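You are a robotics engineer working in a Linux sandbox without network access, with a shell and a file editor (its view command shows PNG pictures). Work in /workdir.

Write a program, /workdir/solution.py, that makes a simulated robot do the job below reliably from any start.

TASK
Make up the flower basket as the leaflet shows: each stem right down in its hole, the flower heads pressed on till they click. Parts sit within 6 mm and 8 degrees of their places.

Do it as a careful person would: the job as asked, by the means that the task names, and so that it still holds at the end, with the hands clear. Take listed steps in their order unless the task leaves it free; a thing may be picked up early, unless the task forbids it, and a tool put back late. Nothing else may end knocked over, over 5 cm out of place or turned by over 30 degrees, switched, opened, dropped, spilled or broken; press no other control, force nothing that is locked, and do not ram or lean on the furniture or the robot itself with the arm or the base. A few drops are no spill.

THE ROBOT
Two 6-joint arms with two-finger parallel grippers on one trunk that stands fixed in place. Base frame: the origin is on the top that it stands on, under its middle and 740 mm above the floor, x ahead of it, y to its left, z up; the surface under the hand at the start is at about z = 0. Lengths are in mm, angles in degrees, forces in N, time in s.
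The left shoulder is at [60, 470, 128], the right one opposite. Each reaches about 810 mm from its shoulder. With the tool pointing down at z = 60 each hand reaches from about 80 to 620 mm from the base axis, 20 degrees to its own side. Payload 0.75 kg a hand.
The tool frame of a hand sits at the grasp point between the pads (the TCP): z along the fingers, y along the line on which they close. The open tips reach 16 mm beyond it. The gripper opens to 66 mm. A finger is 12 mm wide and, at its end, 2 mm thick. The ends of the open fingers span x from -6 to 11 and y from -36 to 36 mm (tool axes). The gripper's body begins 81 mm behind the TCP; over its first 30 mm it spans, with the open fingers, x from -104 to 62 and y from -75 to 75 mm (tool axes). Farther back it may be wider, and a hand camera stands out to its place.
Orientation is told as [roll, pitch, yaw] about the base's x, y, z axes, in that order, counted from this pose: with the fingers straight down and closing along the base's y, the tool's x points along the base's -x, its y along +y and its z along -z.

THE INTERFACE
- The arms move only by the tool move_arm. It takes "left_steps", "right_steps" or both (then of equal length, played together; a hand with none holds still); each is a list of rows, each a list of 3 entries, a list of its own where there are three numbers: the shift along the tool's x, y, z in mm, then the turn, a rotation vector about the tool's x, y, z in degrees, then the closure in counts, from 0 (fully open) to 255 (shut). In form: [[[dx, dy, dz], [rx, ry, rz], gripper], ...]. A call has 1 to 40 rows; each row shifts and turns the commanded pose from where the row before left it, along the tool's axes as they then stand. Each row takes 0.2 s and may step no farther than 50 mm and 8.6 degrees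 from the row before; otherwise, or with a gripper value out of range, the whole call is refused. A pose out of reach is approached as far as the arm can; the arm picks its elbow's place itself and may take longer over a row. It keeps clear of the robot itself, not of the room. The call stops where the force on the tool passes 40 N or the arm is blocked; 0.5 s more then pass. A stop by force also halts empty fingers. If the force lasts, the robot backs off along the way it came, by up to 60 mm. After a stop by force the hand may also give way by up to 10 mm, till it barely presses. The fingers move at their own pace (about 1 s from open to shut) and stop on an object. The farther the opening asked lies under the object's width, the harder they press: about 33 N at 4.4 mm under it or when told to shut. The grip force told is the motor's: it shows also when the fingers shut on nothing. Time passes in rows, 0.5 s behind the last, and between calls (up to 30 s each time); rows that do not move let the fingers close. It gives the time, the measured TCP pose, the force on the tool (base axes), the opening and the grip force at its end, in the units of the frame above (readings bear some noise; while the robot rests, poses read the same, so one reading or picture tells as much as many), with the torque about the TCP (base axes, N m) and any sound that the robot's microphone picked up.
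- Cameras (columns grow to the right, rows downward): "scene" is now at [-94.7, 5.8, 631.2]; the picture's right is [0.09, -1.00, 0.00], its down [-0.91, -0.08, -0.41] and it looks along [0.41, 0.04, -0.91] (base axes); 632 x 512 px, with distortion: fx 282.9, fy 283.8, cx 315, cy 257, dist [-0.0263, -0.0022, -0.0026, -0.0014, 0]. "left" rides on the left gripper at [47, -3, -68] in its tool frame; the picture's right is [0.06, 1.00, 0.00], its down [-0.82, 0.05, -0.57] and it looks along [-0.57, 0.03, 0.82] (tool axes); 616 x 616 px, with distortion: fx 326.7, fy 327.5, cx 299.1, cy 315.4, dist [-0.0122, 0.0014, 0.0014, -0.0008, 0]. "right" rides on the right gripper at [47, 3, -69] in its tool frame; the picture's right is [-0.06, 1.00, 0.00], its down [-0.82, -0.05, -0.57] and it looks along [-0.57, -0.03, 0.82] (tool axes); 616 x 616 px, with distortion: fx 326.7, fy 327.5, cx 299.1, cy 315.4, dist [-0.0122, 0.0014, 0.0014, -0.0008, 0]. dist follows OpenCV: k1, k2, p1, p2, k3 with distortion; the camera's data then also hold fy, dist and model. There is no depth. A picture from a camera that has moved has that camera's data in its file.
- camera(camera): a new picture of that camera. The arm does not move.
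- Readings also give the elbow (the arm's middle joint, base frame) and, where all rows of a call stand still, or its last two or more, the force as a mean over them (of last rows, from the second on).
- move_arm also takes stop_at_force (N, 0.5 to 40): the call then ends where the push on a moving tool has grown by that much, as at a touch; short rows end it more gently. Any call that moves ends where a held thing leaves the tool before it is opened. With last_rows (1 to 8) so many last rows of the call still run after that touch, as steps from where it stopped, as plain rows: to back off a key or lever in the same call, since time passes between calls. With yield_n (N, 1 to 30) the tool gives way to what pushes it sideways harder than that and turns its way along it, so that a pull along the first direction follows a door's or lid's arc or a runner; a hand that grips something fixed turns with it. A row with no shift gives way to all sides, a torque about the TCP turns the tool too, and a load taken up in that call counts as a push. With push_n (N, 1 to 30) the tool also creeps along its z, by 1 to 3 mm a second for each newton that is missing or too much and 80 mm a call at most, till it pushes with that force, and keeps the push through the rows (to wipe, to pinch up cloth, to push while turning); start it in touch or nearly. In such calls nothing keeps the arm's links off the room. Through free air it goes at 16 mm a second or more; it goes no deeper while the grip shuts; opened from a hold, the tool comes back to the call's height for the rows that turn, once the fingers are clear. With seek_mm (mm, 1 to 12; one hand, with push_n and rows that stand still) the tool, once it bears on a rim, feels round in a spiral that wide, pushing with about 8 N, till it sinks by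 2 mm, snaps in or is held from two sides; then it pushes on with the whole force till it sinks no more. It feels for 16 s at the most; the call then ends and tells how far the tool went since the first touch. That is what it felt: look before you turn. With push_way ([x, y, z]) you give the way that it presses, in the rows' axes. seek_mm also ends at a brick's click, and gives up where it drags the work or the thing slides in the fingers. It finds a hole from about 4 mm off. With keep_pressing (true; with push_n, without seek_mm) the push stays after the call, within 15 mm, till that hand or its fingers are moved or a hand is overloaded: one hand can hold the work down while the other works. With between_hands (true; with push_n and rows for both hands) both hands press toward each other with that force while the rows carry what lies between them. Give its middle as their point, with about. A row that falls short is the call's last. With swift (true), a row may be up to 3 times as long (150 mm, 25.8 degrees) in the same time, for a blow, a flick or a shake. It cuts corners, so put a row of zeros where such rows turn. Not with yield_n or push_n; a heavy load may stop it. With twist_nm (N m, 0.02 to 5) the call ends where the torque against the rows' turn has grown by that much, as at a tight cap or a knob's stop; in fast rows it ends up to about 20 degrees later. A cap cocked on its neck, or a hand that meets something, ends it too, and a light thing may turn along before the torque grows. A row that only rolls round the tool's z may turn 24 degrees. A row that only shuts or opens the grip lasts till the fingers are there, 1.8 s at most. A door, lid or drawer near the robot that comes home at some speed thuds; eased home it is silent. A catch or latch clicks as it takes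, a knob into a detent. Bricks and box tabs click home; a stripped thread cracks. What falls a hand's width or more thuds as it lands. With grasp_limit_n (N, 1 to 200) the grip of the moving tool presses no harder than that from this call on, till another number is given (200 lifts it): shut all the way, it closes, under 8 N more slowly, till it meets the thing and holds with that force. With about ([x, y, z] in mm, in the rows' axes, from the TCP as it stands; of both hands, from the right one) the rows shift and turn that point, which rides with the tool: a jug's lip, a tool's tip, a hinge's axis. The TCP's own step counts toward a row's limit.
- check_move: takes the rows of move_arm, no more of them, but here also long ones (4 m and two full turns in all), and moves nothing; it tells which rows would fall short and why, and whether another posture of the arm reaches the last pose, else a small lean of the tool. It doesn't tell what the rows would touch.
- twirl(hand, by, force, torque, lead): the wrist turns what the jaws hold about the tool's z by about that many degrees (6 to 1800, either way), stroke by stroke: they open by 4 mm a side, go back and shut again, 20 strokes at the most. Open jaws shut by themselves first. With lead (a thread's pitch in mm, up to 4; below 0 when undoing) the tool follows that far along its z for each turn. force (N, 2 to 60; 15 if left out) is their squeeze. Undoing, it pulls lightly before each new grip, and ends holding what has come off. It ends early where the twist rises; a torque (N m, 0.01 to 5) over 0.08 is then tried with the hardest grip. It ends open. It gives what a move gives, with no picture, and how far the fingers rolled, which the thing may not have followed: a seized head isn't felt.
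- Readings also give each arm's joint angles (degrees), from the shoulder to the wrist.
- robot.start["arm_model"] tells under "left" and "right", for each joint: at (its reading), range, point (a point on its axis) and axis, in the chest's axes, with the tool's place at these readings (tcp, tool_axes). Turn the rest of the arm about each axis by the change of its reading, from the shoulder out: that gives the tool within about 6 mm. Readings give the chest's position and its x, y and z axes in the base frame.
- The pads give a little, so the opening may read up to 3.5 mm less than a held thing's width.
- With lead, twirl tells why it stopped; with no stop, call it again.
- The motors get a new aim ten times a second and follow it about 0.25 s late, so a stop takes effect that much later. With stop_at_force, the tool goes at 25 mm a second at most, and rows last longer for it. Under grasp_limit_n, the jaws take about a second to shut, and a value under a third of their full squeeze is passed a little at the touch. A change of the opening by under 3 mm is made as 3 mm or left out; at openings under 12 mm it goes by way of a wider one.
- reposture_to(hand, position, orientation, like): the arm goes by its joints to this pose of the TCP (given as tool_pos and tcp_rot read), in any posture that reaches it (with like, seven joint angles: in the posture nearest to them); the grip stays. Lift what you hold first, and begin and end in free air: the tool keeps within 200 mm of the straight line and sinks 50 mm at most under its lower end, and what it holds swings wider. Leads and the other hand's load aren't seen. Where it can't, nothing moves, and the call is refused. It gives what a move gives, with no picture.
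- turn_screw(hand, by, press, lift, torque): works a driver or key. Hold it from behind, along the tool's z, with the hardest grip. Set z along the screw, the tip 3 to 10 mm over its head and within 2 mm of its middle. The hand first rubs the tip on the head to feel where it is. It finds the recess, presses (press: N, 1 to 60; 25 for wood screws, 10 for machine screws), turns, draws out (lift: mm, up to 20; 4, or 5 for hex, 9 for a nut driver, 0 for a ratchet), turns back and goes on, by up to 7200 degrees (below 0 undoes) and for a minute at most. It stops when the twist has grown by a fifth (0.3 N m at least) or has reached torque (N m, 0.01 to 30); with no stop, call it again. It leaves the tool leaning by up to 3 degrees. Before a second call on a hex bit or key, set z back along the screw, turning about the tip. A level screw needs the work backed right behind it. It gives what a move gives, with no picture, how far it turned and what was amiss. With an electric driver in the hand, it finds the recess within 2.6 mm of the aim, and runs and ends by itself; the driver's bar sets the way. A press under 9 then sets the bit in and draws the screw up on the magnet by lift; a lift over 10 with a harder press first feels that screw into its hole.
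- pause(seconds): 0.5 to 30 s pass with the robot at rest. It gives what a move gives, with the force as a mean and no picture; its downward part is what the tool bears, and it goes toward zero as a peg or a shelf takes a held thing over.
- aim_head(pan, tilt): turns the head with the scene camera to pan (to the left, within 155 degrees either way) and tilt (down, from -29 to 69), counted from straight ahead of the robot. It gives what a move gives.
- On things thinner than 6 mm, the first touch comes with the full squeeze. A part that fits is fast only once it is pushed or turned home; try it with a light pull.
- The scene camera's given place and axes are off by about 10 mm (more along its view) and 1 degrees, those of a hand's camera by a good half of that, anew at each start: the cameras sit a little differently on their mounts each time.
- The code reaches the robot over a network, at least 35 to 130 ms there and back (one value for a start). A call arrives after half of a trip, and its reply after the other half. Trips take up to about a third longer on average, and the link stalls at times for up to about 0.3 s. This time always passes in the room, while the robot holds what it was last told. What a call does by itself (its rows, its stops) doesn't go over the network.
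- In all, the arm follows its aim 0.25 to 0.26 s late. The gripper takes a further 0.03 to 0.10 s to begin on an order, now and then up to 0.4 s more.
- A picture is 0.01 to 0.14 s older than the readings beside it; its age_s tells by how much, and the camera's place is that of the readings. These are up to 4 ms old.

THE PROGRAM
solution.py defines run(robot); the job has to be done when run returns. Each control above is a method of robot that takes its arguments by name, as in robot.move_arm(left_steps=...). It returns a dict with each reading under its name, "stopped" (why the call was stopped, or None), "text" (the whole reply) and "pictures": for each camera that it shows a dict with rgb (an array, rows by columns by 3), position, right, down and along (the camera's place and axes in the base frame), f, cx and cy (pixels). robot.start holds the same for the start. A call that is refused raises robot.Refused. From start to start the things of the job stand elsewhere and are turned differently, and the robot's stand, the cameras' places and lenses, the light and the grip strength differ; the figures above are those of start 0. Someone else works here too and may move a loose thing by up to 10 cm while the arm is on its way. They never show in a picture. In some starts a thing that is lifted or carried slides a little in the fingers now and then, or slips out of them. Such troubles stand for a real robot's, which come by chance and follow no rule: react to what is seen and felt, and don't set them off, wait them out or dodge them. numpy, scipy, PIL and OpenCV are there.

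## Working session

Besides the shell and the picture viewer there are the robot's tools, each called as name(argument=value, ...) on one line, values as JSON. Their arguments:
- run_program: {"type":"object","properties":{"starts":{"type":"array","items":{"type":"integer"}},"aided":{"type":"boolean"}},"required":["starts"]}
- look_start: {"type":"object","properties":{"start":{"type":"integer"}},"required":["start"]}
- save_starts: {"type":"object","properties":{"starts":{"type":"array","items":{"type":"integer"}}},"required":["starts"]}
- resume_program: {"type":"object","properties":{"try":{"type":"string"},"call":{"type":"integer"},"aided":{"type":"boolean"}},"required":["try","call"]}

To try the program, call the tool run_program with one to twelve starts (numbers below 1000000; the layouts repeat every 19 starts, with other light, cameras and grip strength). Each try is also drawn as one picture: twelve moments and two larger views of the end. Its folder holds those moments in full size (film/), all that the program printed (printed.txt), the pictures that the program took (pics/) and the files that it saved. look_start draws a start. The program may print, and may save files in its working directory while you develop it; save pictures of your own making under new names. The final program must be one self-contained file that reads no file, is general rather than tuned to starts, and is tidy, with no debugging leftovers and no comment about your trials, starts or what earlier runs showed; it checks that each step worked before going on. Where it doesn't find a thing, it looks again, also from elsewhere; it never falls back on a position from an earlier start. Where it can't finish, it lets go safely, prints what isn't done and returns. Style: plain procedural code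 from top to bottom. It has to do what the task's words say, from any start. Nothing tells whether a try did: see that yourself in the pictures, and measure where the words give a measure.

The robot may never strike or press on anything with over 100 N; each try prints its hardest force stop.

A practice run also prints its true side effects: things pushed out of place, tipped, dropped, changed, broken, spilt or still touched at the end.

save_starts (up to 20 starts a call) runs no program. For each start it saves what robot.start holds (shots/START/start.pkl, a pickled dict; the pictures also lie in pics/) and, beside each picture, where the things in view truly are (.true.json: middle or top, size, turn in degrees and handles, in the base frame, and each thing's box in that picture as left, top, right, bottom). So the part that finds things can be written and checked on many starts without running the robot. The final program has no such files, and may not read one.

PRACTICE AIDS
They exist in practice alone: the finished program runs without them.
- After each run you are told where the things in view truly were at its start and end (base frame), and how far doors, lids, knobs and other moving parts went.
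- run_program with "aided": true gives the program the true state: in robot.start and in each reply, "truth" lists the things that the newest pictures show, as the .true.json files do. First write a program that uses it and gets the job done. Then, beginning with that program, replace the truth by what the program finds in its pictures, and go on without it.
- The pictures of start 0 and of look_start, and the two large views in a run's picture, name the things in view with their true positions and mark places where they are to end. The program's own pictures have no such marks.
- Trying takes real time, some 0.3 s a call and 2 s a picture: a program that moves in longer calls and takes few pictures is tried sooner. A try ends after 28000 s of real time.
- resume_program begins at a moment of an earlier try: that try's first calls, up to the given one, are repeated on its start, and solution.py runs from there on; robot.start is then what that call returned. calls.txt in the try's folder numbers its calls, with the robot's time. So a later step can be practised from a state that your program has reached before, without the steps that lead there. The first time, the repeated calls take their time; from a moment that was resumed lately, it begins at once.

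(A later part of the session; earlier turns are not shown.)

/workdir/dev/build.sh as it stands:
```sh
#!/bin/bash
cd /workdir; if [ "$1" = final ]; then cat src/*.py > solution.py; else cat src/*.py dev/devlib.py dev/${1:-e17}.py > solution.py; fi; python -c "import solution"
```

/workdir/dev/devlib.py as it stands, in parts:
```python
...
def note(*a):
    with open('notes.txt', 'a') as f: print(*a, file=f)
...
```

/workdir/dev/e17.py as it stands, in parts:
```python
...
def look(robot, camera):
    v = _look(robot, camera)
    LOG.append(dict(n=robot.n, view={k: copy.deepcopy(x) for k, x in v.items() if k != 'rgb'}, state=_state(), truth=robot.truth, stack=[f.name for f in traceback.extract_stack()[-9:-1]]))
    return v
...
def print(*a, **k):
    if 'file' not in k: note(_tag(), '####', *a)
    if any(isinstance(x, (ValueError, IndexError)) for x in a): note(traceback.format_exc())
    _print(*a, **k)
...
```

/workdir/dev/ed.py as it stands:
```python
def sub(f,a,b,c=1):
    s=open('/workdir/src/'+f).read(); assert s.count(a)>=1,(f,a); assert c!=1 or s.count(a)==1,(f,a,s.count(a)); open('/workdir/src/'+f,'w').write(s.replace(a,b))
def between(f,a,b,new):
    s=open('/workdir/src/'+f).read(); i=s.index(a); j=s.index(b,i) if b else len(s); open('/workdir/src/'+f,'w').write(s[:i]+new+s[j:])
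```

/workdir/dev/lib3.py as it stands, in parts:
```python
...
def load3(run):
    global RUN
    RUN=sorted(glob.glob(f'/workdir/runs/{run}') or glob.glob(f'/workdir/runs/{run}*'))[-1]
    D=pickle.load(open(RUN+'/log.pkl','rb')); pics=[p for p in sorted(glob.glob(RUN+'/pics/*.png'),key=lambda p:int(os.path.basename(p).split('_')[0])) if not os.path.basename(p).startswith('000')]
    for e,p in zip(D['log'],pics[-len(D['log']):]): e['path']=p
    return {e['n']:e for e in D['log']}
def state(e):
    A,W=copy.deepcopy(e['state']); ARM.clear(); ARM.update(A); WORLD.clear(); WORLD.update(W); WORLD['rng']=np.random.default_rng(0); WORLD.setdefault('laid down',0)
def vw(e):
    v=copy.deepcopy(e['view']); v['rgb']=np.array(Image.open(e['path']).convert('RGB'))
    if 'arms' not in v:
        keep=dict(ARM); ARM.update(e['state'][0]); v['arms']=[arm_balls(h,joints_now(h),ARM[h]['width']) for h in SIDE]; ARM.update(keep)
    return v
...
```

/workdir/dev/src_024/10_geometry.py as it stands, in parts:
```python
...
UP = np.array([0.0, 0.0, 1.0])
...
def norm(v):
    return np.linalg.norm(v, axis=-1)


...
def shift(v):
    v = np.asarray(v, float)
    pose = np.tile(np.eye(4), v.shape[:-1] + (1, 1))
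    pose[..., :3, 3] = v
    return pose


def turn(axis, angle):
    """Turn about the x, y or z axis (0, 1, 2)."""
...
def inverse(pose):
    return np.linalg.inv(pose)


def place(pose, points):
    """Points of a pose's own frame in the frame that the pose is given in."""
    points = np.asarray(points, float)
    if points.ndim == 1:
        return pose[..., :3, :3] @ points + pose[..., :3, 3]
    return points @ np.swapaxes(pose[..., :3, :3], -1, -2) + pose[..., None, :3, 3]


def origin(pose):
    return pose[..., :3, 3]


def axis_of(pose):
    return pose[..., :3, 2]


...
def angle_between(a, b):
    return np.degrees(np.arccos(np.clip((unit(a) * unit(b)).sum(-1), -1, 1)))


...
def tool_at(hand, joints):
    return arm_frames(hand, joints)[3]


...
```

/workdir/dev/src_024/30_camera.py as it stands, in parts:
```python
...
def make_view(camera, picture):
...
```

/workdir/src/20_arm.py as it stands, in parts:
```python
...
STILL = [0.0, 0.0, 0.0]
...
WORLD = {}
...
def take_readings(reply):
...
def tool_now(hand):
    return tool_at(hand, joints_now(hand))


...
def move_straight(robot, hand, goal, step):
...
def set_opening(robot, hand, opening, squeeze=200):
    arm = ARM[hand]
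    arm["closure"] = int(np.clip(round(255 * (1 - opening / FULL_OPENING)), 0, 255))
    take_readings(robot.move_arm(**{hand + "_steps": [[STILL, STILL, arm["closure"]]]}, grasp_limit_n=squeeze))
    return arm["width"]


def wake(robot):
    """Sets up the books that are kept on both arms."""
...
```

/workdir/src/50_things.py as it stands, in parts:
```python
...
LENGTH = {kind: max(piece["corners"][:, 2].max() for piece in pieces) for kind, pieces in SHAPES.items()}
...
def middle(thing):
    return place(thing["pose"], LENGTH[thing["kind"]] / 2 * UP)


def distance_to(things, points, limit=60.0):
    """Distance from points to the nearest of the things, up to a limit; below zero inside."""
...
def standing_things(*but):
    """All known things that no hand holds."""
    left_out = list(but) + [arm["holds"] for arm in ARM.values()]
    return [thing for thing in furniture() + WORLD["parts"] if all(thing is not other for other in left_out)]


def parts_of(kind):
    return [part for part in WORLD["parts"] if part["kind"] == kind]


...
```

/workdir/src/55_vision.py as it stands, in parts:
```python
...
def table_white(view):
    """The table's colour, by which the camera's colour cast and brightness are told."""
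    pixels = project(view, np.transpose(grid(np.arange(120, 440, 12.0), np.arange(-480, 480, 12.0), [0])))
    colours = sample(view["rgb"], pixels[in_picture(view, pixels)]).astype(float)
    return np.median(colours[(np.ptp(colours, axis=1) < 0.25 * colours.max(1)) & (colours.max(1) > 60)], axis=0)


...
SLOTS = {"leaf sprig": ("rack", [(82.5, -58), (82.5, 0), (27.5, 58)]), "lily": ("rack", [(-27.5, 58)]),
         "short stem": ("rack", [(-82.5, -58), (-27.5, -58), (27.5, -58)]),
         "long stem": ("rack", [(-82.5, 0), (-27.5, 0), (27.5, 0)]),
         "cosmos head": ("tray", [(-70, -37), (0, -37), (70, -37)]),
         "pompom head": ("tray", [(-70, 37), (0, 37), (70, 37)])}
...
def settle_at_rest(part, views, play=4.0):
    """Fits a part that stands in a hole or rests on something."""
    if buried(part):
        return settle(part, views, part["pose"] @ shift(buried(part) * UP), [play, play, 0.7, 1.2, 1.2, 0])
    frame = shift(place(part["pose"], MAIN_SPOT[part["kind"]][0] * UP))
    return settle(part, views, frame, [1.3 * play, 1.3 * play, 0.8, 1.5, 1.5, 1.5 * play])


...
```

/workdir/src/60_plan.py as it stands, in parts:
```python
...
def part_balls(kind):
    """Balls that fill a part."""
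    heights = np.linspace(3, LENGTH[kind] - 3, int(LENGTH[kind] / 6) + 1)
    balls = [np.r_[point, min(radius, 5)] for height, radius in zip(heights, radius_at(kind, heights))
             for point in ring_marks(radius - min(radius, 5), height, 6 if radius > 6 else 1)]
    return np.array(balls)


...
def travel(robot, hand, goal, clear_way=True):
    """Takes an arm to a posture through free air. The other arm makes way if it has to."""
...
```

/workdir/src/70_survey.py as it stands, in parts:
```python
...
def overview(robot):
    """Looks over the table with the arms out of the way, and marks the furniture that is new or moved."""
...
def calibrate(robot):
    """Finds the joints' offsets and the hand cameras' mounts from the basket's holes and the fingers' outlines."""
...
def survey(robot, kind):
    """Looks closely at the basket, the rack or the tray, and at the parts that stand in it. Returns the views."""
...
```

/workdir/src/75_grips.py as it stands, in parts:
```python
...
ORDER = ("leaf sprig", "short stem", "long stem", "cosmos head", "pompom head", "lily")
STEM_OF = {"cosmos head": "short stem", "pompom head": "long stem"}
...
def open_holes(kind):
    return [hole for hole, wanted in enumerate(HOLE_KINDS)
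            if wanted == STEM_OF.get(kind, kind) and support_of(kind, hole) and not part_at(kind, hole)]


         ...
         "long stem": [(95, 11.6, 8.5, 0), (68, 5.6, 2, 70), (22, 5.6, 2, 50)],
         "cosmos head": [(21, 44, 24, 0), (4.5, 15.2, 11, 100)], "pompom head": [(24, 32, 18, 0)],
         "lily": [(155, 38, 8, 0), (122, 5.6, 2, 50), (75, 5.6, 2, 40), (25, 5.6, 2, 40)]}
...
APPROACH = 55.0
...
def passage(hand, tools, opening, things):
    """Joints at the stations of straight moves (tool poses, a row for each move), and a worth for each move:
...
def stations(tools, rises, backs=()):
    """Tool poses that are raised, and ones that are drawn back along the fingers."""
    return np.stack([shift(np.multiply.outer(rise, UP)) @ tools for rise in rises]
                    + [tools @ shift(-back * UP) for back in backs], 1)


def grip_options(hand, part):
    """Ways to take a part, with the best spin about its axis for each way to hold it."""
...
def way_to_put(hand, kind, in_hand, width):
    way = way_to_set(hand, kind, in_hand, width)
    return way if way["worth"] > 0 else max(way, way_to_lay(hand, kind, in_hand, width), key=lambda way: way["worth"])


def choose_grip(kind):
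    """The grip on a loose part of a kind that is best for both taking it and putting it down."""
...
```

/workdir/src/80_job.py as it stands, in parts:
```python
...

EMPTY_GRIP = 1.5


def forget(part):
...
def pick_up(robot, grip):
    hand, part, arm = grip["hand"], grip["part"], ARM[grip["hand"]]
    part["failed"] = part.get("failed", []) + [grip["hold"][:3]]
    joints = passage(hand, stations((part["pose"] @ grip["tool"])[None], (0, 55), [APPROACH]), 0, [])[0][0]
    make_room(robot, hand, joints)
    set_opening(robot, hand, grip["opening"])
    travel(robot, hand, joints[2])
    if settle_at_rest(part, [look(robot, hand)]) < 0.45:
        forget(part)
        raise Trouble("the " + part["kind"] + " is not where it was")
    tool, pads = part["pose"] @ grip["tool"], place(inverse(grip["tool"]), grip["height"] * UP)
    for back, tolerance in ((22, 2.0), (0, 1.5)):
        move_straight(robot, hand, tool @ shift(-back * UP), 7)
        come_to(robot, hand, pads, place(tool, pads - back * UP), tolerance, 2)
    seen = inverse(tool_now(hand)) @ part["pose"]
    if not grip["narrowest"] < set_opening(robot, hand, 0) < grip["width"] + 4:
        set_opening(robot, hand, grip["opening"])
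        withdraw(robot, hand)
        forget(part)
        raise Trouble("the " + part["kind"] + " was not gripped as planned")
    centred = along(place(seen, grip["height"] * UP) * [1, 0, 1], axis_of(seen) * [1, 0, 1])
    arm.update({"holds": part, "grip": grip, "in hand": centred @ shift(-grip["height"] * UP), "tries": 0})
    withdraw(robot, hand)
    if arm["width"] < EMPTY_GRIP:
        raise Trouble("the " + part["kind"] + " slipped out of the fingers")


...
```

```bash
cd /workdir && cat > dev/e19.py <<'EOF'

def run(robot):
    wake(robot); 
    WORLD["white"] = {camera: table_white(make_view(camera, picture)) for camera, picture in robot.start["pictures"].items()}
    WORLD["walls"] = 900.0, -580.0
    take_readings(robot.aim_head(pan=0, tilt=62)); overview(robot); calibrate(robot)
    survey(robot, 'tray')
    rng = np.random.default_rng(int(robot.start['left_tool_pos'][0] * 10)); hand = 'left'; k = 0
    for part in parts_of('cosmos head'):
        grip = max((o for o in grip_options(hand, part) if o['hold'][2] in (20, 30)), key=lambda o: o['worth'])
        joints = passage(hand, stations((part["pose"] @ grip["tool"])[None], (0, 55), [APPROACH]), 0, [])[0][0]
        set_opening(robot, hand, 66); travel(robot, hand, joints[2])
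        for i in range(12):
            sq, depth = [(200, 9), (15, 9), (200, 5), (9, 9)][k % 4]; k += 1
            if settle_at_rest(part, [look(robot, hand)], 5) < 0.45: note('lost'); break
            part['pose'] = shift(origin(part['pose']))
            off = rng.uniform(-1.5, 1.5, 3) + [0, 0, grip['hold'][3] - depth]
            tool = part['pose'] @ grip['tool'] @ shift(off)
            move_straight(robot, hand, tool, 8)
            at = place(inverse(tool_now(hand)) @ part['pose'], 21 * UP)
            w = set_opening(robot, hand, 0, sq)
            r = take_readings(robot.move_arm(left_steps=[[STILL, STILL, 255]] * 2))
            note('G', sq, depth, *at.round(1), w, r['left_width'], r['left_finger_force'])
            set_opening(robot, hand, 66, sq)
            move_straight(robot, hand, tool @ shift(-30 * UP), 10)
            if w < 20: break
        move_straight(robot, hand, tool_at(hand, joints[2]), 10)
EOF
dev/build.sh e19
cat > dev/mc1.py <<'EOF'
exec(open('/workdir/dev/lib3.py').read())
rng=np.random.default_rng(1)
def lying(kind,xy,head,z0):
    b=part_balls(kind); best=None
    tilts=np.arange(40,140,1.0) if kind not in STEM_OF else [None]
    if kind in STEM_OF: t={'cosmos head':rng.choice([0,57,180]),'pompom head':rng.choice([0,68,68])}[kind]
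    else:
        P=turn(1,tilts)@shift(-LENGTH[kind]*.55*UP); h=-(place(P,b[:,:3])[...,2]-b[:,3]).min(1); t=tilts[np.argmin(h)]
    P=turn(2,head)@turn(1,t)@shift(-LENGTH[kind]/2*UP); h=-(place(P,b[:,:3])[...,2]-b[:,3]).min()
    return shift([*xy,z0+h])@P
for s in (0,5,13,15,16,9,7):
    L=load3(f'024_start{s}'); sc=[e for e in L.values() if e['view']['camera']=='scene' and e['stack'][-1]=='overview' and e['n']<100][-1]
    for kind in ORDER:
        es=[e for e in L.values() if e['stack'][-1]=='pick_up' and e['n']<620]
        for e in es:
            state(e)
            if next(k for k in ORDER if open_holes(k))==kind: break
        for i in range(10):
            state(e); WORLD['scene']=vw(sc); part=loose_parts(kind)[0]
            WORLD['parts']=[p for p in WORLD['parts'] if p is not part]; b=part_balls(kind)
            home=WORLD[SLOTS[kind][0]]
            while True:
                xy=origin((home if rng.random()<.6 else WORLD['basket'])['pose'])[:2]+rng.normal(size=2)*110
                z0=34 if distance_to([WORLD['rack']],np.r_[xy,10])<-10 else 55 if norm(xy-origin(WORLD['basket']['pose'])[:2])<70 else 4 if distance_to([WORLD['tray']],np.r_[xy,2])<0 else 0
                P=lying(kind,xy,rng.uniform(0,360),z0); pts=place(P,b[:,:3])
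                gap=(distance_to(standing_things(),pts)-b[:,3]).min()
                if gap>-0.7 and (z0 or gap<12) and xy[0]<WORLD['leaflet']['pose'][0,3] and xy[0]>110: break
            part['pose']=P
            for o in loose_parts(kind): o['hole_']=1
            others=loose_parts(kind); WORLD['parts'].append(part)
            lp=loose_parts; loose_parts=lambda k:[part]
            t=time.time()
            try:
                g=choose_grip(kind); w=way_to_put(g['hand'],kind,inverse(g['tool']),g['width']); res=f"{g['hold'][0]} {g['hold'][1]} {g['hold'][2]} worth {g['worth']:.1f} way {w['hole']} {w['worth']:.1f}"
            except Trouble as x: res='NONE'
            loose_parts=lp
            print(s,kind,'z0',z0,'gap %.0f'%gap,middle(part).round(),'tilt %.0f'%angle_between(axis_of(P),UP),res,'t %.1f'%(time.time()-t),flush=True)
EOF
nohup python dev/mc1.py > /tmp/mc1.txt 2>&1 &
```

```text
(no output)
```

run_program(starts=[0,1,2,3,5,7,8,9,10,13,15,16], aided=true)

```text
start 0: the program ran to its end; ended at 397 s after 268 calls; force stops 0; side effects: none; picture: runs/025_start0/film.png
truly, at the start (base frame, mm): foam-filled basket middle [270.0, 28.0, 31.0], turned 157.0 degrees; short stem middle [262.0, -143.0, 44.0], turned -84.0 degrees; long stem middle [320.0, -137.0, 59.0], turned -84.0 degrees; leaf sprig middle [453.0, -177.0, 10.0], turned -153.0 degrees; short stem middle [267.0, -198.0, 44.0], turned -84.0 degrees; long stem middle [325.0, -192.0, 59.0], turned -84.0 degrees; leaf sprig middle [336.0, -301.0, 48.0], turned -84.0 degrees; short stem middle [273.0, -252.0, 44.0], turned -84.0 degrees; long stem middle [330.0, -247.0, 59.0], turned -84.0 degrees; leaf sprig middle [388.0, -241.0, 48.0], turned -84.0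 degrees; lily middle [382.0, -187.0, 89.0], turned -84.0 degrees; cosmos head middle [289.0, 359.0, 17.0], turned -94.0 degrees; pompom head middle [363.0, 353.0, 24.0], turned -94.0 degrees; cosmos head middle [284.0, 289.0, 17.0], turned -94.0 degrees; pompom head middle [357.0, 283.0, 24.0], turned -94.0 degrees; cosmos head middle [278.0, 219.0, 17.0], turned -94.0 degrees
truly, at the end (base frame, mm): foam-filled basket middle [270.0, 28.0, 31.0], turned 157.0 degrees; short stem middle [262.0, -143.0, 44.0], turned -84.0 degrees; long stem middle [320.0, -137.0, 59.0], turned -84.0 degrees; leaf sprig middle [453.0, -177.0, 10.0], turned -153.0 degrees; short stem middle [267.0, -198.0, 44.0], turned -84.0 degrees; long stem middle [325.0, -192.0, 59.0], turned -84.0 degrees; leaf sprig middle [336.0, -301.0, 48.0], turned -84.0 degrees; short stem middle [273.0, -252.0, 44.0], turned -84.0 degrees; long stem middle [330.0, -247.0, 59.0], turned -84.0 degrees; leaf sprig middle [388.0, -241.0, 48.0], turned -84.0 degrees; lily middle [382.0, -187.0, 89.0], turned -84.0 degrees; cosmos head middle [287.0, 360.0, 17.0], turned -94.0 degrees; pompom head middle [365.0, 353.0, 24.0], turned -94.0 degrees; cosmos head middle [285.0, 289.0, 17.0], turned -94.0 degrees; pompom head middle [360.0, 283.0, 24.0], turned -94.0 degrees; cosmos head middle [279.0, 225.0, 17.0], turned -96.0 degrees

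start 1: the program ran to its end; ended at 295 s after 198 calls; force stops 0; side effects: none; picture: runs/025_start1/film.png
truly, at the start (base frame, mm): foam-filled basket middle [274.0, -11.0, 31.0], turned -86.0 degrees; short stem middle [227.0, -191.0, 44.0], turned -106.0 degrees; long stem middle [282.0, -207.0, 59.0], turned -106.0 degrees; leaf sprig middle [181.0, -349.0, 48.0], turned -106.0 degrees; short stem middle [211.0, -244.0, 44.0], turned -106.0 degrees; long stem middle [267.0, -260.0, 59.0], turned -106.0 degrees; leaf sprig middle [237.0, -366.0, 48.0], turned -106.0 degrees; short stem middle [196.0, -297.0, 44.0], turned -106.0 degrees; long stem middle [252.0, -313.0, 59.0], turned -106.0 degrees; leaf sprig middle [320.0, -361.0, 50.0], turned 75.0 degrees; lily middle [341.0, -193.0, 12.0], turned 67.0 degrees; cosmos head middle [225.0, 295.0, 17.0], turned -93.0 degrees; pompom head middle [299.0, 291.0, 24.0], turned -93.0 degrees; cosmos head middle [221.0, 226.0, 17.0], turned -93.0 degrees; pompom head middle [295.0, 221.0, 24.0], turned -93.0 degrees; cosmos head middle [217.0, 156.0, 17.0], turned -93.0 degrees
truly, at the end (base frame, mm): foam-filled basket middle [274.0, -11.0, 31.0], turned -86.0 degrees; short stem middle [227.0, -191.0, 44.0], turned -106.0 degrees; long stem middle [282.0, -207.0, 59.0], turned -106.0 degrees; leaf sprig middle [181.0, -349.0, 48.0], turned -106.0 degrees; short stem middle [211.0, -244.0, 44.0], turned -106.0 degrees; long stem middle [267.0, -260.0, 59.0], turned -106.0 degrees; leaf sprig middle [237.0, -366.0, 48.0], turned -106.0 degrees; short stem middle [196.0, -297.0, 44.0], turned -106.0 degrees; long stem middle [252.0, -313.0, 59.0], turned -106.0 degrees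; leaf sprig middle [320.0, -361.0, 50.0], turned 75.0 degrees; lily middle [341.0, -193.0, 12.0], turned 67.0 degrees; cosmos head middle [229.0, 294.0, 17.0], turned -95.0 degrees; pompom head middle [300.0, 291.0, 24.0], turned -93.0 degrees; cosmos head middle [257.0, 247.0, 17.0], turned -92.0 degrees; pompom head middle [296.0, 221.0, 24.0], turned -93.0 degrees; cosmos head middle [226.0, 153.0, 17.0], turned -97.0 degrees

start 2: the program ran to its end; ended at 258 s after 194 calls; force stops 0; side effects: none; picture: runs/025_start2/film.png
truly, at the start (base frame, mm): foam-filled basket middle [314.0, 40.0, 31.0], turned -90.0 degrees; short stem middle [262.0, -125.0, 44.0], turned -85.0 degrees; long stem middle [320.0, -119.0, 59.0], turned -85.0 degrees; leaf sprig middle [277.0, -289.0, 48.0], turned -85.0 degrees; short stem middle [267.0, -179.0, 44.0], turned -85.0 degrees; long stem middle [325.0, -174.0, 59.0], turned -85.0 degrees; leaf sprig middle [335.0, -283.0, 48.0], turned -85.0 degrees; short stem middle [272.0, -234.0, 44.0], turned -85.0 degrees; long stem middle [330.0, -229.0, 59.0], turned -85.0 degrees; leaf sprig middle [388.0, -223.0, 48.0], turned -85.0 degrees; lily middle [381.0, -169.0, 89.0], turned -85.0 degrees; cosmos head middle [267.0, 332.0, 17.0], turned -86.0 degrees; pompom head middle [341.0, 337.0, 24.0], turned -86.0 degrees; cosmos head middle [272.0, 262.0, 17.0], turned -86.0 degrees; pompom head middle [346.0, 268.0, 24.0], turned -86.0 degrees; cosmos head middle [278.0, 192.0, 17.0], turned -86.0 degrees
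truly, at the end (base frame, mm): foam-filled basket middle [314.0, 40.0, 31.0], turned -90.0 degrees; short stem middle [262.0, -125.0, 44.0], turned -85.0 degrees; long stem middle [320.0, -119.0, 59.0], turned -85.0 degrees; leaf sprig middle [277.0, -289.0, 48.0], turned -85.0 degrees; short stem middle [267.0, -179.0, 44.0], turned -85.0 degrees; long stem middle [325.0, -174.0, 59.0], turned -85.0 degrees; leaf sprig middle [335.0, -283.0, 48.0], turned -85.0 degrees; short stem middle [272.0, -234.0, 44.0], turned -85.0 degrees; long stem middle [330.0, -229.0, 59.0], turned -85.0 degrees; leaf sprig middle [388.0, -223.0, 48.0], turned -85.0 degrees; lily middle [381.0, -169.0, 89.0], turned -85.0 degrees; cosmos head middle [276.0, 331.0, 17.0], turned -82.0 degrees; pompom head middle [341.0, 337.0, 24.0], turned -86.0 degrees; cosmos head middle [299.0, 245.0, 17.0], turned -85.0 degrees; pompom head middle [347.0, 267.0, 24.0], turned -86.0 degrees; cosmos head middle [278.0, 194.0, 17.0], turned -88.0 degrees

start 3: the program crashed; ended at 162 s after 120 calls; force stops 0; side effects: none; picture: runs/025_start3/film.png
truly, at the start (base frame, mm): foam-filled basket middle [327.0, 48.0, 31.0], turned -88.0 degrees; short stem middle [268.0, -131.0, 44.0], turned -92.0 degrees; long stem middle [326.0, -132.0, 59.0], turned -92.0 degrees; leaf sprig middle [263.0, -296.0, 48.0], turned -92.0 degrees; short stem middle [266.0, -186.0, 44.0], turned -92.0 degrees; long stem middle [324.0, -187.0, 59.0], turned -92.0 degrees; leaf sprig middle [436.0, -298.0, 10.0], turned 140.0 degrees; short stem middle [265.0, -241.0, 44.0], turned -92.0 degrees; long stem middle [323.0, -242.0, 59.0], turned -92.0 degrees; leaf sprig middle [306.0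, -312.0, 50.0], turned 173.0 degrees; lily middle [381.0, -189.0, 89.0], turned -91.0 degrees; cosmos head middle [290.0, 335.0, 17.0], turned -89.0 degrees; pompom head middle [364.0, 337.0, 24.0], turned -89.0 degrees; cosmos head middle [291.0, 265.0, 17.0], turned -89.0 degrees; pompom head middle [365.0, 267.0, 24.0], turned -89.0 degrees; cosmos head middle [293.0, 195.0, 17.0], turned -89.0 degrees
truly, at the end (base frame, mm): foam-filled basket middle [327.0, 48.0, 31.0], turned -88.0 degrees; short stem middle [268.0, -131.0, 44.0], turned -92.0 degrees; long stem middle [326.0, -132.0, 59.0], turned -92.0 degrees; leaf sprig middle [263.0, -296.0, 48.0], turned -92.0 degrees; short stem middle [266.0, -186.0, 44.0], turned -92.0 degrees; long stem middle [324.0, -187.0, 59.0], turned -92.0 degrees; leaf sprig middle [436.0, -298.0, 10.0], turned 140.0 degrees; short stem middle [265.0, -241.0, 44.0], turned -92.0 degrees; long stem middle [323.0, -242.0, 59.0], turned -92.0 degrees; leaf sprig middle [306.0, -312.0, 50.0], turned 173.0 degrees; lily middle [381.0, -189.0, 89.0], turned -91.0 degrees; cosmos head middle [298.0, 333.0, 17.0], turned -89.0 degrees; pompom head middle [365.0, 337.0, 24.0], turned -89.0 degrees; cosmos head middle [292.0, 266.0, 17.0], turned -89.0 degrees; pompom head middle [366.0, 267.0, 24.0], turned -89.0 degrees; cosmos head middle [294.0, 196.0, 17.0], turned -89.0 degrees
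Traceback (most recent call last):
  File "solution.py", line 2133, in run
    move_straight(robot, hand, tool, 8)
    ~~~~~~~~~~~~~^^^^^^^^^^^^^^^^^^^^^^
  File "solution.py", line 290, in move_straight
    raise Trouble("a straight move is out of reach")
<run_path>.Trouble: a straight move is out of reach

start 5: the program ran to its end; ended at 404 s after 271 calls; force stops 0; side effects: none; picture: runs/025_start5/film.png
truly, at the start (base frame, mm): foam-filled basket middle [327.0, 31.0, 31.0], turned 77.0 degrees; short stem middle [260.0, -140.0, 44.0], turned -84.0 degrees; long stem middle [318.0, -134.0, 59.0], turned -84.0 degrees; leaf sprig middle [278.0, -304.0, 48.0], turned -84.0 degrees; short stem middle [266.0, -195.0, 44.0], turned -84.0 degrees; long stem middle [324.0, -189.0, 59.0], turned -84.0 degrees; leaf sprig middle [514.0, -125.0, 10.0], turned -143.0 degrees; short stem middle [272.0, -249.0, 44.0], turned -84.0 degrees; long stem middle [330.0, -243.0, 59.0], turned -84.0 degrees; leaf sprig middle [336.0, -298.0, 48.0], turned -8.0 degrees; lily middle [381.0, -183.0, 89.0], turned -84.0 degrees; cosmos head middle [279.0, 345.0, 17.0], turned -84.0 degrees; pompom head middle [353.0, 352.0, 24.0], turned -84.0 degrees; cosmos head middle [286.0, 275.0, 17.0], turned -84.0 degrees; pompom head middle [360.0, 282.0, 24.0], turned -84.0 degrees; cosmos head middle [293.0, 205.0, 17.0], turned -84.0 degrees
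truly, at the end (base frame, mm): foam-filled basket middle [327.0, 31.0, 31.0], turned 77.0 degrees; short stem middle [260.0, -140.0, 44.0], turned -84.0 degrees; long stem middle [318.0, -134.0, 59.0], turned -84.0 degrees; leaf sprig middle [278.0, -304.0, 48.0], turned -84.0 degrees; short stem middle [266.0, -195.0, 44.0], turned -84.0 degrees; long stem middle [324.0, -189.0, 59.0], turned -84.0 degrees; leaf sprig middle [514.0, -125.0, 10.0], turned -143.0 degrees; short stem middle [272.0, -249.0, 44.0], turned -84.0 degrees; long stem middle [330.0, -243.0, 59.0], turned -84.0 degrees; leaf sprig middle [336.0, -298.0, 48.0], turned -8.0 degrees; lily middle [381.0, -183.0, 89.0], turned -84.0 degrees; cosmos head middle [278.0, 347.0, 17.0], turned -85.0 degrees; pompom head middle [354.0, 353.0, 24.0], turned -85.0 degrees; cosmos head middle [290.0, 277.0, 17.0], turned -86.0 degrees; pompom head middle [361.0, 283.0, 24.0], turned -85.0 degrees; cosmos head middle [297.0, 209.0, 17.0], turned -85.0 degrees

start 7: the program crashed; ended at 159 s after 120 calls; force stops 0; side effects: none; picture: runs/025_start7/film.png
truly, at the start (base frame, mm): foam-filled basket middle [304.0, 37.0, 31.0], turned -98.0 degrees; short stem middle [249.0, -117.0, 44.0], turned -93.0 degrees; long stem middle [306.0, -120.0, 59.0], turned -93.0 degrees; leaf sprig middle [298.0, -285.0, 48.0], turned 123.0 degrees; short stem middle [246.0, -172.0, 44.0], turned -93.0 degrees; long stem middle [304.0, -175.0, 59.0], turned -93.0 degrees; leaf sprig middle [379.0, -291.0, 50.0], turned 61.0 degrees; short stem middle [243.0, -227.0, 44.0], turned -93.0 degrees; long stem middle [301.0, -230.0, 59.0], turned -93.0 degrees; leaf sprig middle [358.0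, -233.0, 48.0], turned -93.0 degrees; lily middle [360.0, -179.0, 89.0], turned -93.0 degrees; cosmos head middle [262.0, 334.0, 17.0], turned -83.0 degrees; pompom head middle [336.0, 343.0, 24.0], turned -83.0 degrees; cosmos head middle [271.0, 264.0, 17.0], turned -83.0 degrees; pompom head middle [344.0, 273.0, 24.0], turned -83.0 degrees; cosmos head middle [279.0, 195.0, 17.0], turned -83.0 degrees
truly, at the end (base frame, mm): foam-filled basket middle [304.0, 37.0, 31.0], turned -98.0 degrees; short stem middle [249.0, -117.0, 44.0], turned -93.0 degrees; long stem middle [306.0, -120.0, 59.0], turned -93.0 degrees; leaf sprig middle [298.0, -285.0, 48.0], turned 123.0 degrees; short stem middle [246.0, -172.0, 44.0], turned -93.0 degrees; long stem middle [304.0, -175.0, 59.0], turned -93.0 degrees; leaf sprig middle [379.0, -291.0, 50.0], turned 61.0 degrees; short stem middle [243.0, -227.0, 44.0], turned -93.0 degrees; long stem middle [301.0, -230.0, 59.0], turned -93.0 degrees; leaf sprig middle [358.0, -233.0, 48.0], turned -93.0 degrees; lily middle [360.0, -179.0, 89.0], turned -93.0 degrees; cosmos head middle [266.0, 336.0, 17.0], turned -86.0 degrees; pompom head middle [336.0, 343.0, 24.0], turned -83.0 degrees; cosmos head middle [271.0, 265.0, 17.0], turned -83.0 degrees; pompom head middle [345.0, 273.0, 24.0], turned -83.0 degrees; cosmos head middle [280.0, 195.0, 17.0], turned -83.0 degrees
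Traceback (most recent call last):
  File "solution.py", line 2133, in run
    move_straight(robot, hand, tool, 8)
    ~~~~~~~~~~~~~^^^^^^^^^^^^^^^^^^^^^^
  File "solution.py", line 290, in move_straight
    raise Trouble("a straight move is out of reach")
<run_path>.Trouble: a straight move is out of reach

start 8: the program ran to its end; ended at 405 s after 271 calls; force stops 0; side effects: none; picture: runs/025_start8/film.png
truly, at the start (base frame, mm): foam-filled basket middle [334.0, 6.0, 31.0], turned -161.0 degrees; short stem middle [273.0, -136.0, 44.0], turned -91.0 degrees; long stem middle [331.0, -136.0, 59.0], turned -91.0 degrees; leaf sprig middle [271.0, -301.0, 48.0], turned -91.0 degrees; short stem middle [272.0, -191.0, 44.0], turned -91.0 degrees; long stem middle [330.0, -191.0, 59.0], turned -91.0 degrees; leaf sprig middle [329.0, -301.0, 48.0], turned -91.0 degrees; short stem middle [271.0, -246.0, 44.0], turned -91.0 degrees; long stem middle [329.0, -246.0, 59.0], turned -91.0 degrees; leaf sprig middle [387.0, -247.0, 48.0], turned -91.0 degrees; lily middle [387.0, -192.0, 89.0], turned -91.0 degrees; cosmos head middle [264.0, 319.0, 17.0], turned -82.0 degrees; pompom head middle [337.0, 329.0, 24.0], turned -82.0 degrees; cosmos head middle [274.0, 249.0, 17.0], turned -82.0 degrees; pompom head middle [347.0, 260.0, 24.0], turned -82.0 degrees; cosmos head middle [284.0, 180.0, 17.0], turned -82.0 degrees
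truly, at the end (base frame, mm): foam-filled basket middle [334.0, 6.0, 31.0], turned -161.0 degrees; short stem middle [273.0, -136.0, 44.0], turned -91.0 degrees; long stem middle [331.0, -136.0, 59.0], turned -91.0 degrees; leaf sprig middle [271.0, -301.0, 48.0], turned -91.0 degrees; short stem middle [272.0, -191.0, 44.0], turned -91.0 degrees; long stem middle [330.0, -191.0, 59.0], turned -91.0 degrees; leaf sprig middle [329.0, -301.0, 48.0], turned -91.0 degrees; short stem middle [271.0, -246.0, 44.0], turned -91.0 degrees; long stem middle [329.0, -246.0, 59.0], turned -91.0 degrees; leaf sprig middle [387.0, -247.0, 48.0], turned -91.0 degrees; lily middle [387.0, -192.0, 89.0], turned -91.0 degrees; cosmos head middle [270.0, 320.0, 17.0], turned -81.0 degrees; pompom head middle [338.0, 330.0, 24.0], turned -82.0 degrees; cosmos head middle [275.0, 252.0, 17.0], turned -82.0 degrees; pompom head middle [348.0, 261.0, 24.0], turned -82.0 degrees; cosmos head middle [284.0, 184.0, 17.0], turned -83.0 degrees

start 9: the program ran to its end; ended at 390 s after 268 calls; force stops 0; side effects: none; picture: runs/025_start9/film.png
truly, at the start (base frame, mm): foam-filled basket middle [324.0, -83.0, 31.0], turned -97.0 degrees; short stem middle [267.0, -233.0, 44.0], turned -90.0 degrees; long stem middle [325.0, -232.0, 59.0], turned -90.0 degrees; leaf sprig middle [267.0, -397.0, 48.0], turned -90.0 degrees; short stem middle [267.0, -288.0, 44.0], turned -90.0 degrees; long stem middle [325.0, -287.0, 59.0], turned -90.0 degrees; leaf sprig middle [325.0, -397.0, 48.0], turned -90.0 degrees; short stem middle [267.0, -343.0, 44.0], turned -90.0 degrees; long stem middle [325.0, -342.0, 59.0], turned -90.0 degrees; leaf sprig middle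 [436.0, -195.0, 10.0], turned -149.0 degrees; lily middle [382.0, -288.0, 89.0], turned -90.0 degrees; cosmos head middle [285.0, 253.0, 17.0], turned -92.0 degrees; pompom head middle [359.0, 250.0, 24.0], turned -92.0 degrees; cosmos head middle [282.0, 183.0, 17.0], turned -92.0 degrees; pompom head middle [356.0, 180.0, 24.0], turned -92.0 degrees; cosmos head middle [279.0, 113.0, 17.0], turned -92.0 degrees
truly, at the end (base frame, mm): foam-filled basket middle [324.0, -83.0, 31.0], turned -97.0 degrees; short stem middle [267.0, -233.0, 44.0], turned -90.0 degrees; long stem middle [325.0, -232.0, 59.0], turned -90.0 degrees; leaf sprig middle [267.0, -397.0, 48.0], turned -90.0 degrees; short stem middle [267.0, -288.0, 44.0], turned -90.0 degrees; long stem middle [325.0, -287.0, 59.0], turned -90.0 degrees; leaf sprig middle [325.0, -397.0, 48.0], turned -90.0 degrees; short stem middle [267.0, -343.0, 44.0], turned -90.0 degrees; long stem middle [325.0, -342.0, 59.0], turned -90.0 degrees; leaf sprig middle [436.0, -195.0, 10.0], turned -149.0 degrees; lily middle [382.0, -288.0, 89.0], turned -90.0 degrees; cosmos head middle [286.0, 255.0, 17.0], turned -96.0 degrees; pompom head middle [361.0, 250.0, 24.0], turned -93.0 degrees; cosmos head middle [280.0, 184.0, 17.0], turned -92.0 degrees; pompom head middle [326.0, 184.0, 24.0], turned -93.0 degrees; cosmos head middle [281.0, 113.0, 17.0], turned -96.0 degrees

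start 10: the program crashed; ended at 226 s after 143 calls; force stops 0; side effects: none; picture: runs/025_start10/film.png
truly, at the start (base frame, mm): foam-filled basket middle [266.0, 9.0, 31.0], turned -106.0 degrees; short stem middle [203.0, -137.0, 44.0], turned -91.0 degrees; long stem middle [261.0, -138.0, 59.0], turned -91.0 degrees; leaf sprig middle [199.0, -302.0, 48.0], turned -91.0 degrees; short stem middle [202.0, -192.0, 44.0], turned -91.0 degrees; long stem middle [260.0, -193.0, 59.0], turned -91.0 degrees; leaf sprig middle [257.0, -303.0, 48.0], turned -91.0 degrees; short stem middle [201.0, -247.0, 44.0], turned -91.0 degrees; long stem middle [259.0, -248.0, 59.0], turned -91.0 degrees; leaf sprig middle [345.0, -336.0, 10.0], turned -48.0 degrees; lily middle [317.0, -195.0, 89.0], turned -91.0 degrees; cosmos head middle [213.0, 328.0, 17.0], turned -80.0 degrees; pompom head middle [286.0, 341.0, 24.0], turned -80.0 degrees; cosmos head middle [226.0, 259.0, 17.0], turned -80.0 degrees; pompom head middle [299.0, 272.0, 24.0], turned -80.0 degrees; cosmos head middle [239.0, 190.0, 17.0], turned -80.0 degrees
truly, at the end (base frame, mm): foam-filled basket middle [266.0, 9.0, 31.0], turned -106.0 degrees; short stem middle [203.0, -137.0, 44.0], turned -91.0 degrees; long stem middle [261.0, -138.0, 59.0], turned -91.0 degrees; leaf sprig middle [199.0, -302.0, 48.0], turned -91.0 degrees; short stem middle [202.0, -192.0, 44.0], turned -91.0 degrees; long stem middle [260.0, -193.0, 59.0], turned -91.0 degrees; leaf sprig middle [257.0, -303.0, 48.0], turned -91.0 degrees; short stem middle [201.0, -247.0, 44.0], turned -91.0 degrees; long stem middle [259.0, -248.0, 59.0], turned -91.0 degrees; leaf sprig middle [345.0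, -336.0, 10.0], turned -48.0 degrees; lily middle [317.0, -195.0, 89.0], turned -91.0 degrees; cosmos head middle [206.0, 308.0, 18.0], turned -118.0 degrees; pompom head middle [284.0, 341.0, 24.0], turned -79.0 degrees; cosmos head middle [224.0, 260.0, 17.0], turned -79.0 degrees; pompom head middle [297.0, 272.0, 24.0], turned -79.0 degrees; cosmos head middle [237.0, 190.0, 17.0], turned -79.0 degrees
Traceback (most recent call last):
  File "solution.py", line 2133, in run
    move_straight(robot, hand, tool, 8)
    ~~~~~~~~~~~~~^^^^^^^^^^^^^^^^^^^^^^
  File "solution.py", line 290, in move_straight
    raise Trouble("a straight move is out of reach")
<run_path>.Trouble: a straight move is out of reach

start 13: the program crashed; ended at 156 s after 120 calls; force stops 0; side effects: none; picture: runs/025_start13/film.png
truly, at the start (base frame, mm): foam-filled basket middle [335.0, 16.0, 31.0], turned -93.0 degrees; short stem middle [251.0, -117.0, 44.0], turned -89.0 degrees; long stem middle [309.0, -116.0, 59.0], turned -89.0 degrees; leaf sprig middle [254.0, -282.0, 48.0], turned -89.0 degrees; short stem middle [252.0, -172.0, 44.0], turned -89.0 degrees; long stem middle [310.0, -171.0, 59.0], turned -89.0 degrees; leaf sprig middle [364.0, -310.0, 50.0], turned -42.0 degrees; short stem middle [253.0, -227.0, 44.0], turned -89.0 degrees; long stem middle [311.0, -226.0, 59.0], turned -89.0 degrees; leaf sprig middle [369.0, -225.0, 48.0], turned -89.0 degrees; lily middle [367.0, -170.0, 89.0], turned -89.0 degrees; cosmos head middle [257.0, 332.0, 17.0], turned -84.0 degrees; pompom head middle [330.0, 340.0, 24.0], turned -84.0 degrees; cosmos head middle [264.0, 263.0, 17.0], turned -84.0 degrees; pompom head middle [337.0, 270.0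, 24.0], turned -84.0 degrees; cosmos head middle [271.0, 193.0, 17.0], turned -84.0 degrees
truly, at the end (base frame, mm): foam-filled basket middle [335.0, 16.0, 31.0], turned -93.0 degrees; short stem middle [251.0, -117.0, 44.0], turned -89.0 degrees; long stem middle [309.0, -116.0, 59.0], turned -89.0 degrees; leaf sprig middle [254.0, -282.0, 48.0], turned -89.0 degrees; short stem middle [252.0, -172.0, 44.0], turned -89.0 degrees; long stem middle [310.0, -171.0, 59.0], turned -89.0 degrees; leaf sprig middle [364.0, -310.0, 50.0], turned -42.0 degrees; short stem middle [253.0, -227.0, 44.0], turned -89.0 degrees; long stem middle [311.0, -226.0, 59.0], turned -89.0 degrees; leaf sprig middle [369.0, -225.0, 48.0], turned -89.0 degrees; lily middle [367.0, -170.0, 89.0], turned -89.0 degrees; cosmos head middle [254.0, 333.0, 17.0], turned -83.0 degrees; pompom head middle [331.0, 340.0, 24.0], turned -84.0 degrees; cosmos head middle [264.0, 263.0, 17.0], turned -84.0 degrees; pompom head middle [338.0, 270.0, 24.0], turned -84.0 degrees; cosmos head middle [271.0, 194.0, 17.0], turned -84.0 degrees
Traceback (most recent call last):
  File "solution.py", line 2133, in run
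    move_straight(robot, hand, tool, 8)
    ~~~~~~~~~~~~~^^^^^^^^^^^^^^^^^^^^^^
  File "solution.py", line 290, in move_straight
    raise Trouble("a straight move is out of reach")
<run_path>.Trouble: a straight move is out of reach

start 15: the program crashed; ended at 159 s after 118 calls; force stops 0; side effects: none; picture: runs/025_start15/film.png
truly, at the start (base frame, mm): foam-filled basket middle [293.0, 26.0, 31.0], turned 110.0 degrees; short stem middle [276.0, -133.0, 44.0], turned -88.0 degrees; long stem middle [334.0, -131.0, 59.0], turned -88.0 degrees; leaf sprig middle [299.0, -328.0, 50.0], turned 148.0 degrees; short stem middle [278.0, -188.0, 44.0], turned -88.0 degrees; long stem middle [336.0, -186.0, 59.0], turned -88.0 degrees; leaf sprig middle [434.0, -319.0, 10.0], turned -46.0 degrees; short stem middle [280.0, -243.0, 44.0], turned -88.0 degrees; long stem middle [338.0, -241.0, 59.0], turned -88.0 degrees; leaf sprig middle [396.0, -239.0, 48.0], turned -88.0 degrees; lily middle [394.0, -185.0, 89.0], turned -88.0 degrees; cosmos head middle [261.0, 336.0, 17.0], turned -86.0 degrees; pompom head middle [335.0, 341.0, 24.0], turned -86.0 degrees; cosmos head middle [266.0, 267.0, 17.0], turned -86.0 degrees; pompom head middle [339.0, 272.0, 24.0], turned -86.0 degrees; cosmos head middle [270.0, 197.0, 17.0], turned -86.0 degrees
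truly, at the end (base frame, mm): foam-filled basket middle [293.0, 26.0, 31.0], turned 110.0 degrees; short stem middle [276.0, -133.0, 44.0], turned -88.0 degrees; long stem middle [334.0, -131.0, 59.0], turned -88.0 degrees; leaf sprig middle [299.0, -328.0, 50.0], turned 148.0 degrees; short stem middle [278.0, -188.0, 44.0], turned -88.0 degrees; long stem middle [336.0, -186.0, 59.0], turned -88.0 degrees; leaf sprig middle [434.0, -319.0, 10.0], turned -46.0 degrees; short stem middle [280.0, -243.0, 44.0], turned -88.0 degrees; long stem middle [338.0, -241.0, 59.0], turned -88.0 degrees; leaf sprig middle [396.0, -239.0, 48.0], turned -88.0 degrees; lily middle [394.0, -185.0, 89.0], turned -88.0 degrees; cosmos head middle [264.0, 340.0, 17.0], turned -87.0 degrees; pompom head middle [335.0, 341.0, 24.0], turned -86.0 degrees; cosmos head middle [266.0, 267.0, 17.0], turned -86.0 degrees; pompom head middle [340.0, 272.0, 24.0], turned -86.0 degrees; cosmos head middle [271.0, 197.0, 17.0], turned -86.0 degrees
Traceback (most recent call last):
  File "solution.py", line 2133, in run
    move_straight(robot, hand, tool, 8)
    ~~~~~~~~~~~~~^^^^^^^^^^^^^^^^^^^^^^
  File "solution.py", line 290, in move_straight
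    raise Trouble("a straight move is out of reach")
<run_path>.Trouble: a straight move is out of reach

start 16: the program ran to its end; ended at 388 s after 263 calls; force stops 0; side effects: none; picture: runs/025_start16/film.png
truly, at the start (base frame, mm): foam-filled basket middle [286.0, -74.0, 31.0], turned -26.0 degrees; short stem middle [202.0, -230.0, 44.0], turned -87.0 degrees; long stem middle [260.0, -227.0, 59.0], turned -87.0 degrees; leaf sprig middle [200.0, -390.0, 50.0], turned -119.0 degrees; short stem middle [205.0, -285.0, 44.0], turned -87.0 degrees; long stem middle [263.0, -282.0, 59.0], turned -87.0 degrees; leaf sprig middle [332.0, -395.0, 44.0], turned -13.0 degrees; short stem middle [208.0, -340.0, 44.0], turned -87.0 degrees; long stem middle [266.0, -337.0, 59.0], turned -87.0 degrees; leaf sprig middle [350.0, -179.0, 10.0], turned 44.0 degrees; lily middle [320.0, -279.0, 89.0], turned -87.0 degrees; cosmos head middle [234.0, 240.0, 17.0], turned -94.0 degrees; pompom head middle [307.0, 235.0, 24.0], turned -94.0 degrees; cosmos head middle [229.0, 170.0, 17.0], turned -94.0 degrees; pompom head middle [303.0, 165.0, 24.0], turned -94.0 degrees; cosmos head middle [225.0, 100.0, 17.0], turned -94.0 degrees
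truly, at the end (base frame, mm): foam-filled basket middle [286.0, -74.0, 31.0], turned -26.0 degrees; short stem middle [202.0, -230.0, 44.0], turned -87.0 degrees; long stem middle [260.0, -227.0, 59.0], turned -87.0 degrees; leaf sprig middle [200.0, -390.0, 50.0], turned -119.0 degrees; short stem middle [205.0, -285.0, 44.0], turned -87.0 degrees; long stem middle [263.0, -282.0, 59.0], turned -87.0 degrees; leaf sprig middle [332.0, -395.0, 44.0], turned -13.0 degrees; short stem middle [208.0, -340.0, 44.0], turned -87.0 degrees; long stem middle [266.0, -337.0, 59.0], turned -87.0 degrees; leaf sprig middle [350.0, -179.0, 10.0], turned 44.0 degrees; lily middle [320.0, -279.0, 89.0], turned -87.0 degrees; cosmos head middle [239.0, 240.0, 17.0], turned -95.0 degrees; pompom head middle [309.0, 235.0, 24.0], turned -94.0 degrees; cosmos head middle [236.0, 167.0, 17.0], turned -97.0 degrees; pompom head middle [304.0, 165.0, 24.0], turned -94.0 degrees; cosmos head middle [235.0, 99.0, 17.0], turned -95.0 degrees
```

```bash
cd /workdir && cat runs/025_start*/notes.txt | grep "^G" | python -c "
import sys,numpy as np
A=np.array([l.split()[1:] for l in sys.stdin],float)
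for sq,d in [(200,9),(200,5),(15,9),(9,9)]:
    B=A[(A[:,0]==sq)&(A[:,1]==d)]; print(sq,d,len(B),'fails',(B[:,6]<20).sum(),'width',np.percentile(B[:,5],[0,5,50,95,100]),np.percentile(B[:,6],[0,5,50,95,100]),'F',np.percentile(B[:,7],[0,50,100]))
print(A[A[:,6]<28])
"; cat runs/025_start*/notes.txt | grep -v "^G" | sort | uniq -c; grep -c . /tmp/mc1.txt; grep -c NONE /tmp/mc1.txt; grep NONE /tmp/mc1.txt | awk '{print $2,$3,$4,$5,$6}' | sed -E 's/gap.*//' | sort | uniq -c; tail -3 /tmp/mc1.txt
```

```text
200 9 74 fails 1 width [ 0.    31.7   32.2   33.375 33.9  ] [ 0.    31.7   32.2   33.375 33.7  ] F [16.2 31.6 33.4]
200 5 73 fails 0 width [31.1 31.3 31.8 33.2 33.7] [31.1  31.26 31.7  33.   33.4 ] F [18.5 31.6 32.9]
15 9 73 fails 0 width [33.8  34.56 36.2  39.1  39.5 ] [33.8  33.9  34.6  35.48 36.1 ] F [11.  13.6 15.2]
9 9 73 fails 1 width [15.4  38.22 40.3  41.54 41.8 ] [14.6 36.9 37.5 38.2 38.3] F [5.1 6.5 8.9]
[[200.    9.    2.7  -0.2  10.3   0.    0.   16.2]
 [  9.    9.    7.6   4.7  20.2  15.4  14.6   7.5]]
      1 lost
420
5
      1 cosmos head z0 0 
      1 leaf sprig z0 0 
      1 pompom head z0 0 
      2 pompom head z0 55 
7 lily z0 34 gap 0 [ 258. -237.   45.] tilt 84 right 155 70 worth 5.4 way 0 6.6 t 0.3
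7 lily z0 34 gap -0 [ 288. -257.   45.] tilt 84 right 155 80 worth 1.5 way 0 8.0 t 0.2
7 lily z0 0 gap 1 [410. -90.  11.] tilt 84 right 122 100 worth -3.2 way None -5.6 t 1.2
```

```bash
cd /workdir && cat > /tmp/e.py <<'EOF'
exec(open('/workdir/dev/ed.py').read())
sub('75_grips.py','"cosmos head": [(21, 44, 24, 0)','"cosmos head": [(18, 44, 24, 0)')
sub('80_job.py','''    if not grip["narrowest"] < set_opening(robot, hand, 0) < grip["width"] + 4:
''','''    if part["kind"] in STEM_OF:
        set_opening(robot, hand, 0, GENTLE_SQUEEZE)
    if not grip["narrowest"] < set_opening(robot, hand, 0) < grip["width"] + 4:
''')
sub('80_job.py','''EMPTY_GRIP = 1.5
''','''EMPTY_GRIP = 1.5
GENTLE_SQUEEZE = 15
''')
EOF
python /tmp/e.py
python - <<'EOF'
import re,collections
C=collections.defaultdict(list)
for l in open('/tmp/mc1.txt'):
    m=re.match(r'(\d+) (.*) z0 (\d+) gap (\S+) \[(.*)\] tilt (\d+) (.*) t ',l)
    kind,z0,tilt,res=m[2],int(m[3]),int(m[6]),m[7]
    k=(kind,tilt if 'head' in kind else '')
    if res=='NONE': C[k].append('NONE'); continue
    r=res.split(); C[k].append(('brush-' if float(r[4])<-21 else '')+('lay' if r[6]=='None' else 'set' if float(r[7])>-10 else 'tightset')+'@'+r[1])
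for k,v in C.items(): print(k,dict(collections.Counter(v)))
EOF
```

```text
('leaf sprig', '') {'set@65': 48, 'brush-lay@65': 1, 'brush-lay@29': 1, 'lay@29': 10, 'lay@65': 5, 'lay@15': 1, 'brush-set@65': 2, 'NONE': 1, 'brush-lay@15': 1}
('short stem', '') {'brush-set@65': 16, 'set@65': 30, 'brush-lay@65': 2, 'lay@65': 4, 'lay@40': 9, 'brush-lay@18': 4, 'lay@18': 2, 'brush-lay@40': 3}
('long stem', '') {'lay@68': 13, 'set@95': 39, 'brush-lay@68': 1, 'brush-set@95': 6, 'lay@22': 4, 'lay@95': 6, 'brush-lay@22': 1}
('cosmos head', 180) {'NONE': 1, 'lay@4.5': 17, 'brush-lay@4.5': 7, 'lay@21': 1, 'brush-lay@21': 1}
('cosmos head', 0) {'set@21': 28}
('cosmos head', 57) {'set@4.5': 1, 'brush-set@21': 1, 'set@21': 13}
('pompom head', 68) {'set@24': 44, 'NONE': 3, 'brush-set@24': 2}
('pompom head', 0) {'set@24': 21}
('lily', '') {'set@155': 63, 'lay@75': 1, 'lay@122': 3, 'lay@25': 1, 'brush-set@155': 2}
```

```bash
cd /workdir && dev/build.sh && cat > dev/sum.py <<'EOF'
import sys,glob,re,pickle,numpy as np
for r in sorted(glob.glob(f'/workdir/runs/{sys.argv[1]}_start*'),key=lambda r:int(r.split('start')[-1])):
    try: T=open(r+'/notes.txt').read().split('\n')
    except FileNotFoundError: print(r.split('/')[-1],open(r+'/printed.txt').read()[-300:]); continue
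    ev=[re.sub(r' t\d+\] (####|>)',']',l)[:110] for l in T if ('####' in l and 'cpu' not in l) or '> lay_down' in l or '> press_home' in l or 'stopped' in l or 'leant' in l or 'thud' in l or 'DROP' in l]
    print(r.split('/')[-1],[l for l in T if '#### set' in l], 'misses',sum('lower to 21' in l or 'lower to -2.0' in l for l in T)-sum('choose_grip' in l for l in T))
    for e in ev[:14]: print('    ',e)
EOF
```

```text
(no output)
```

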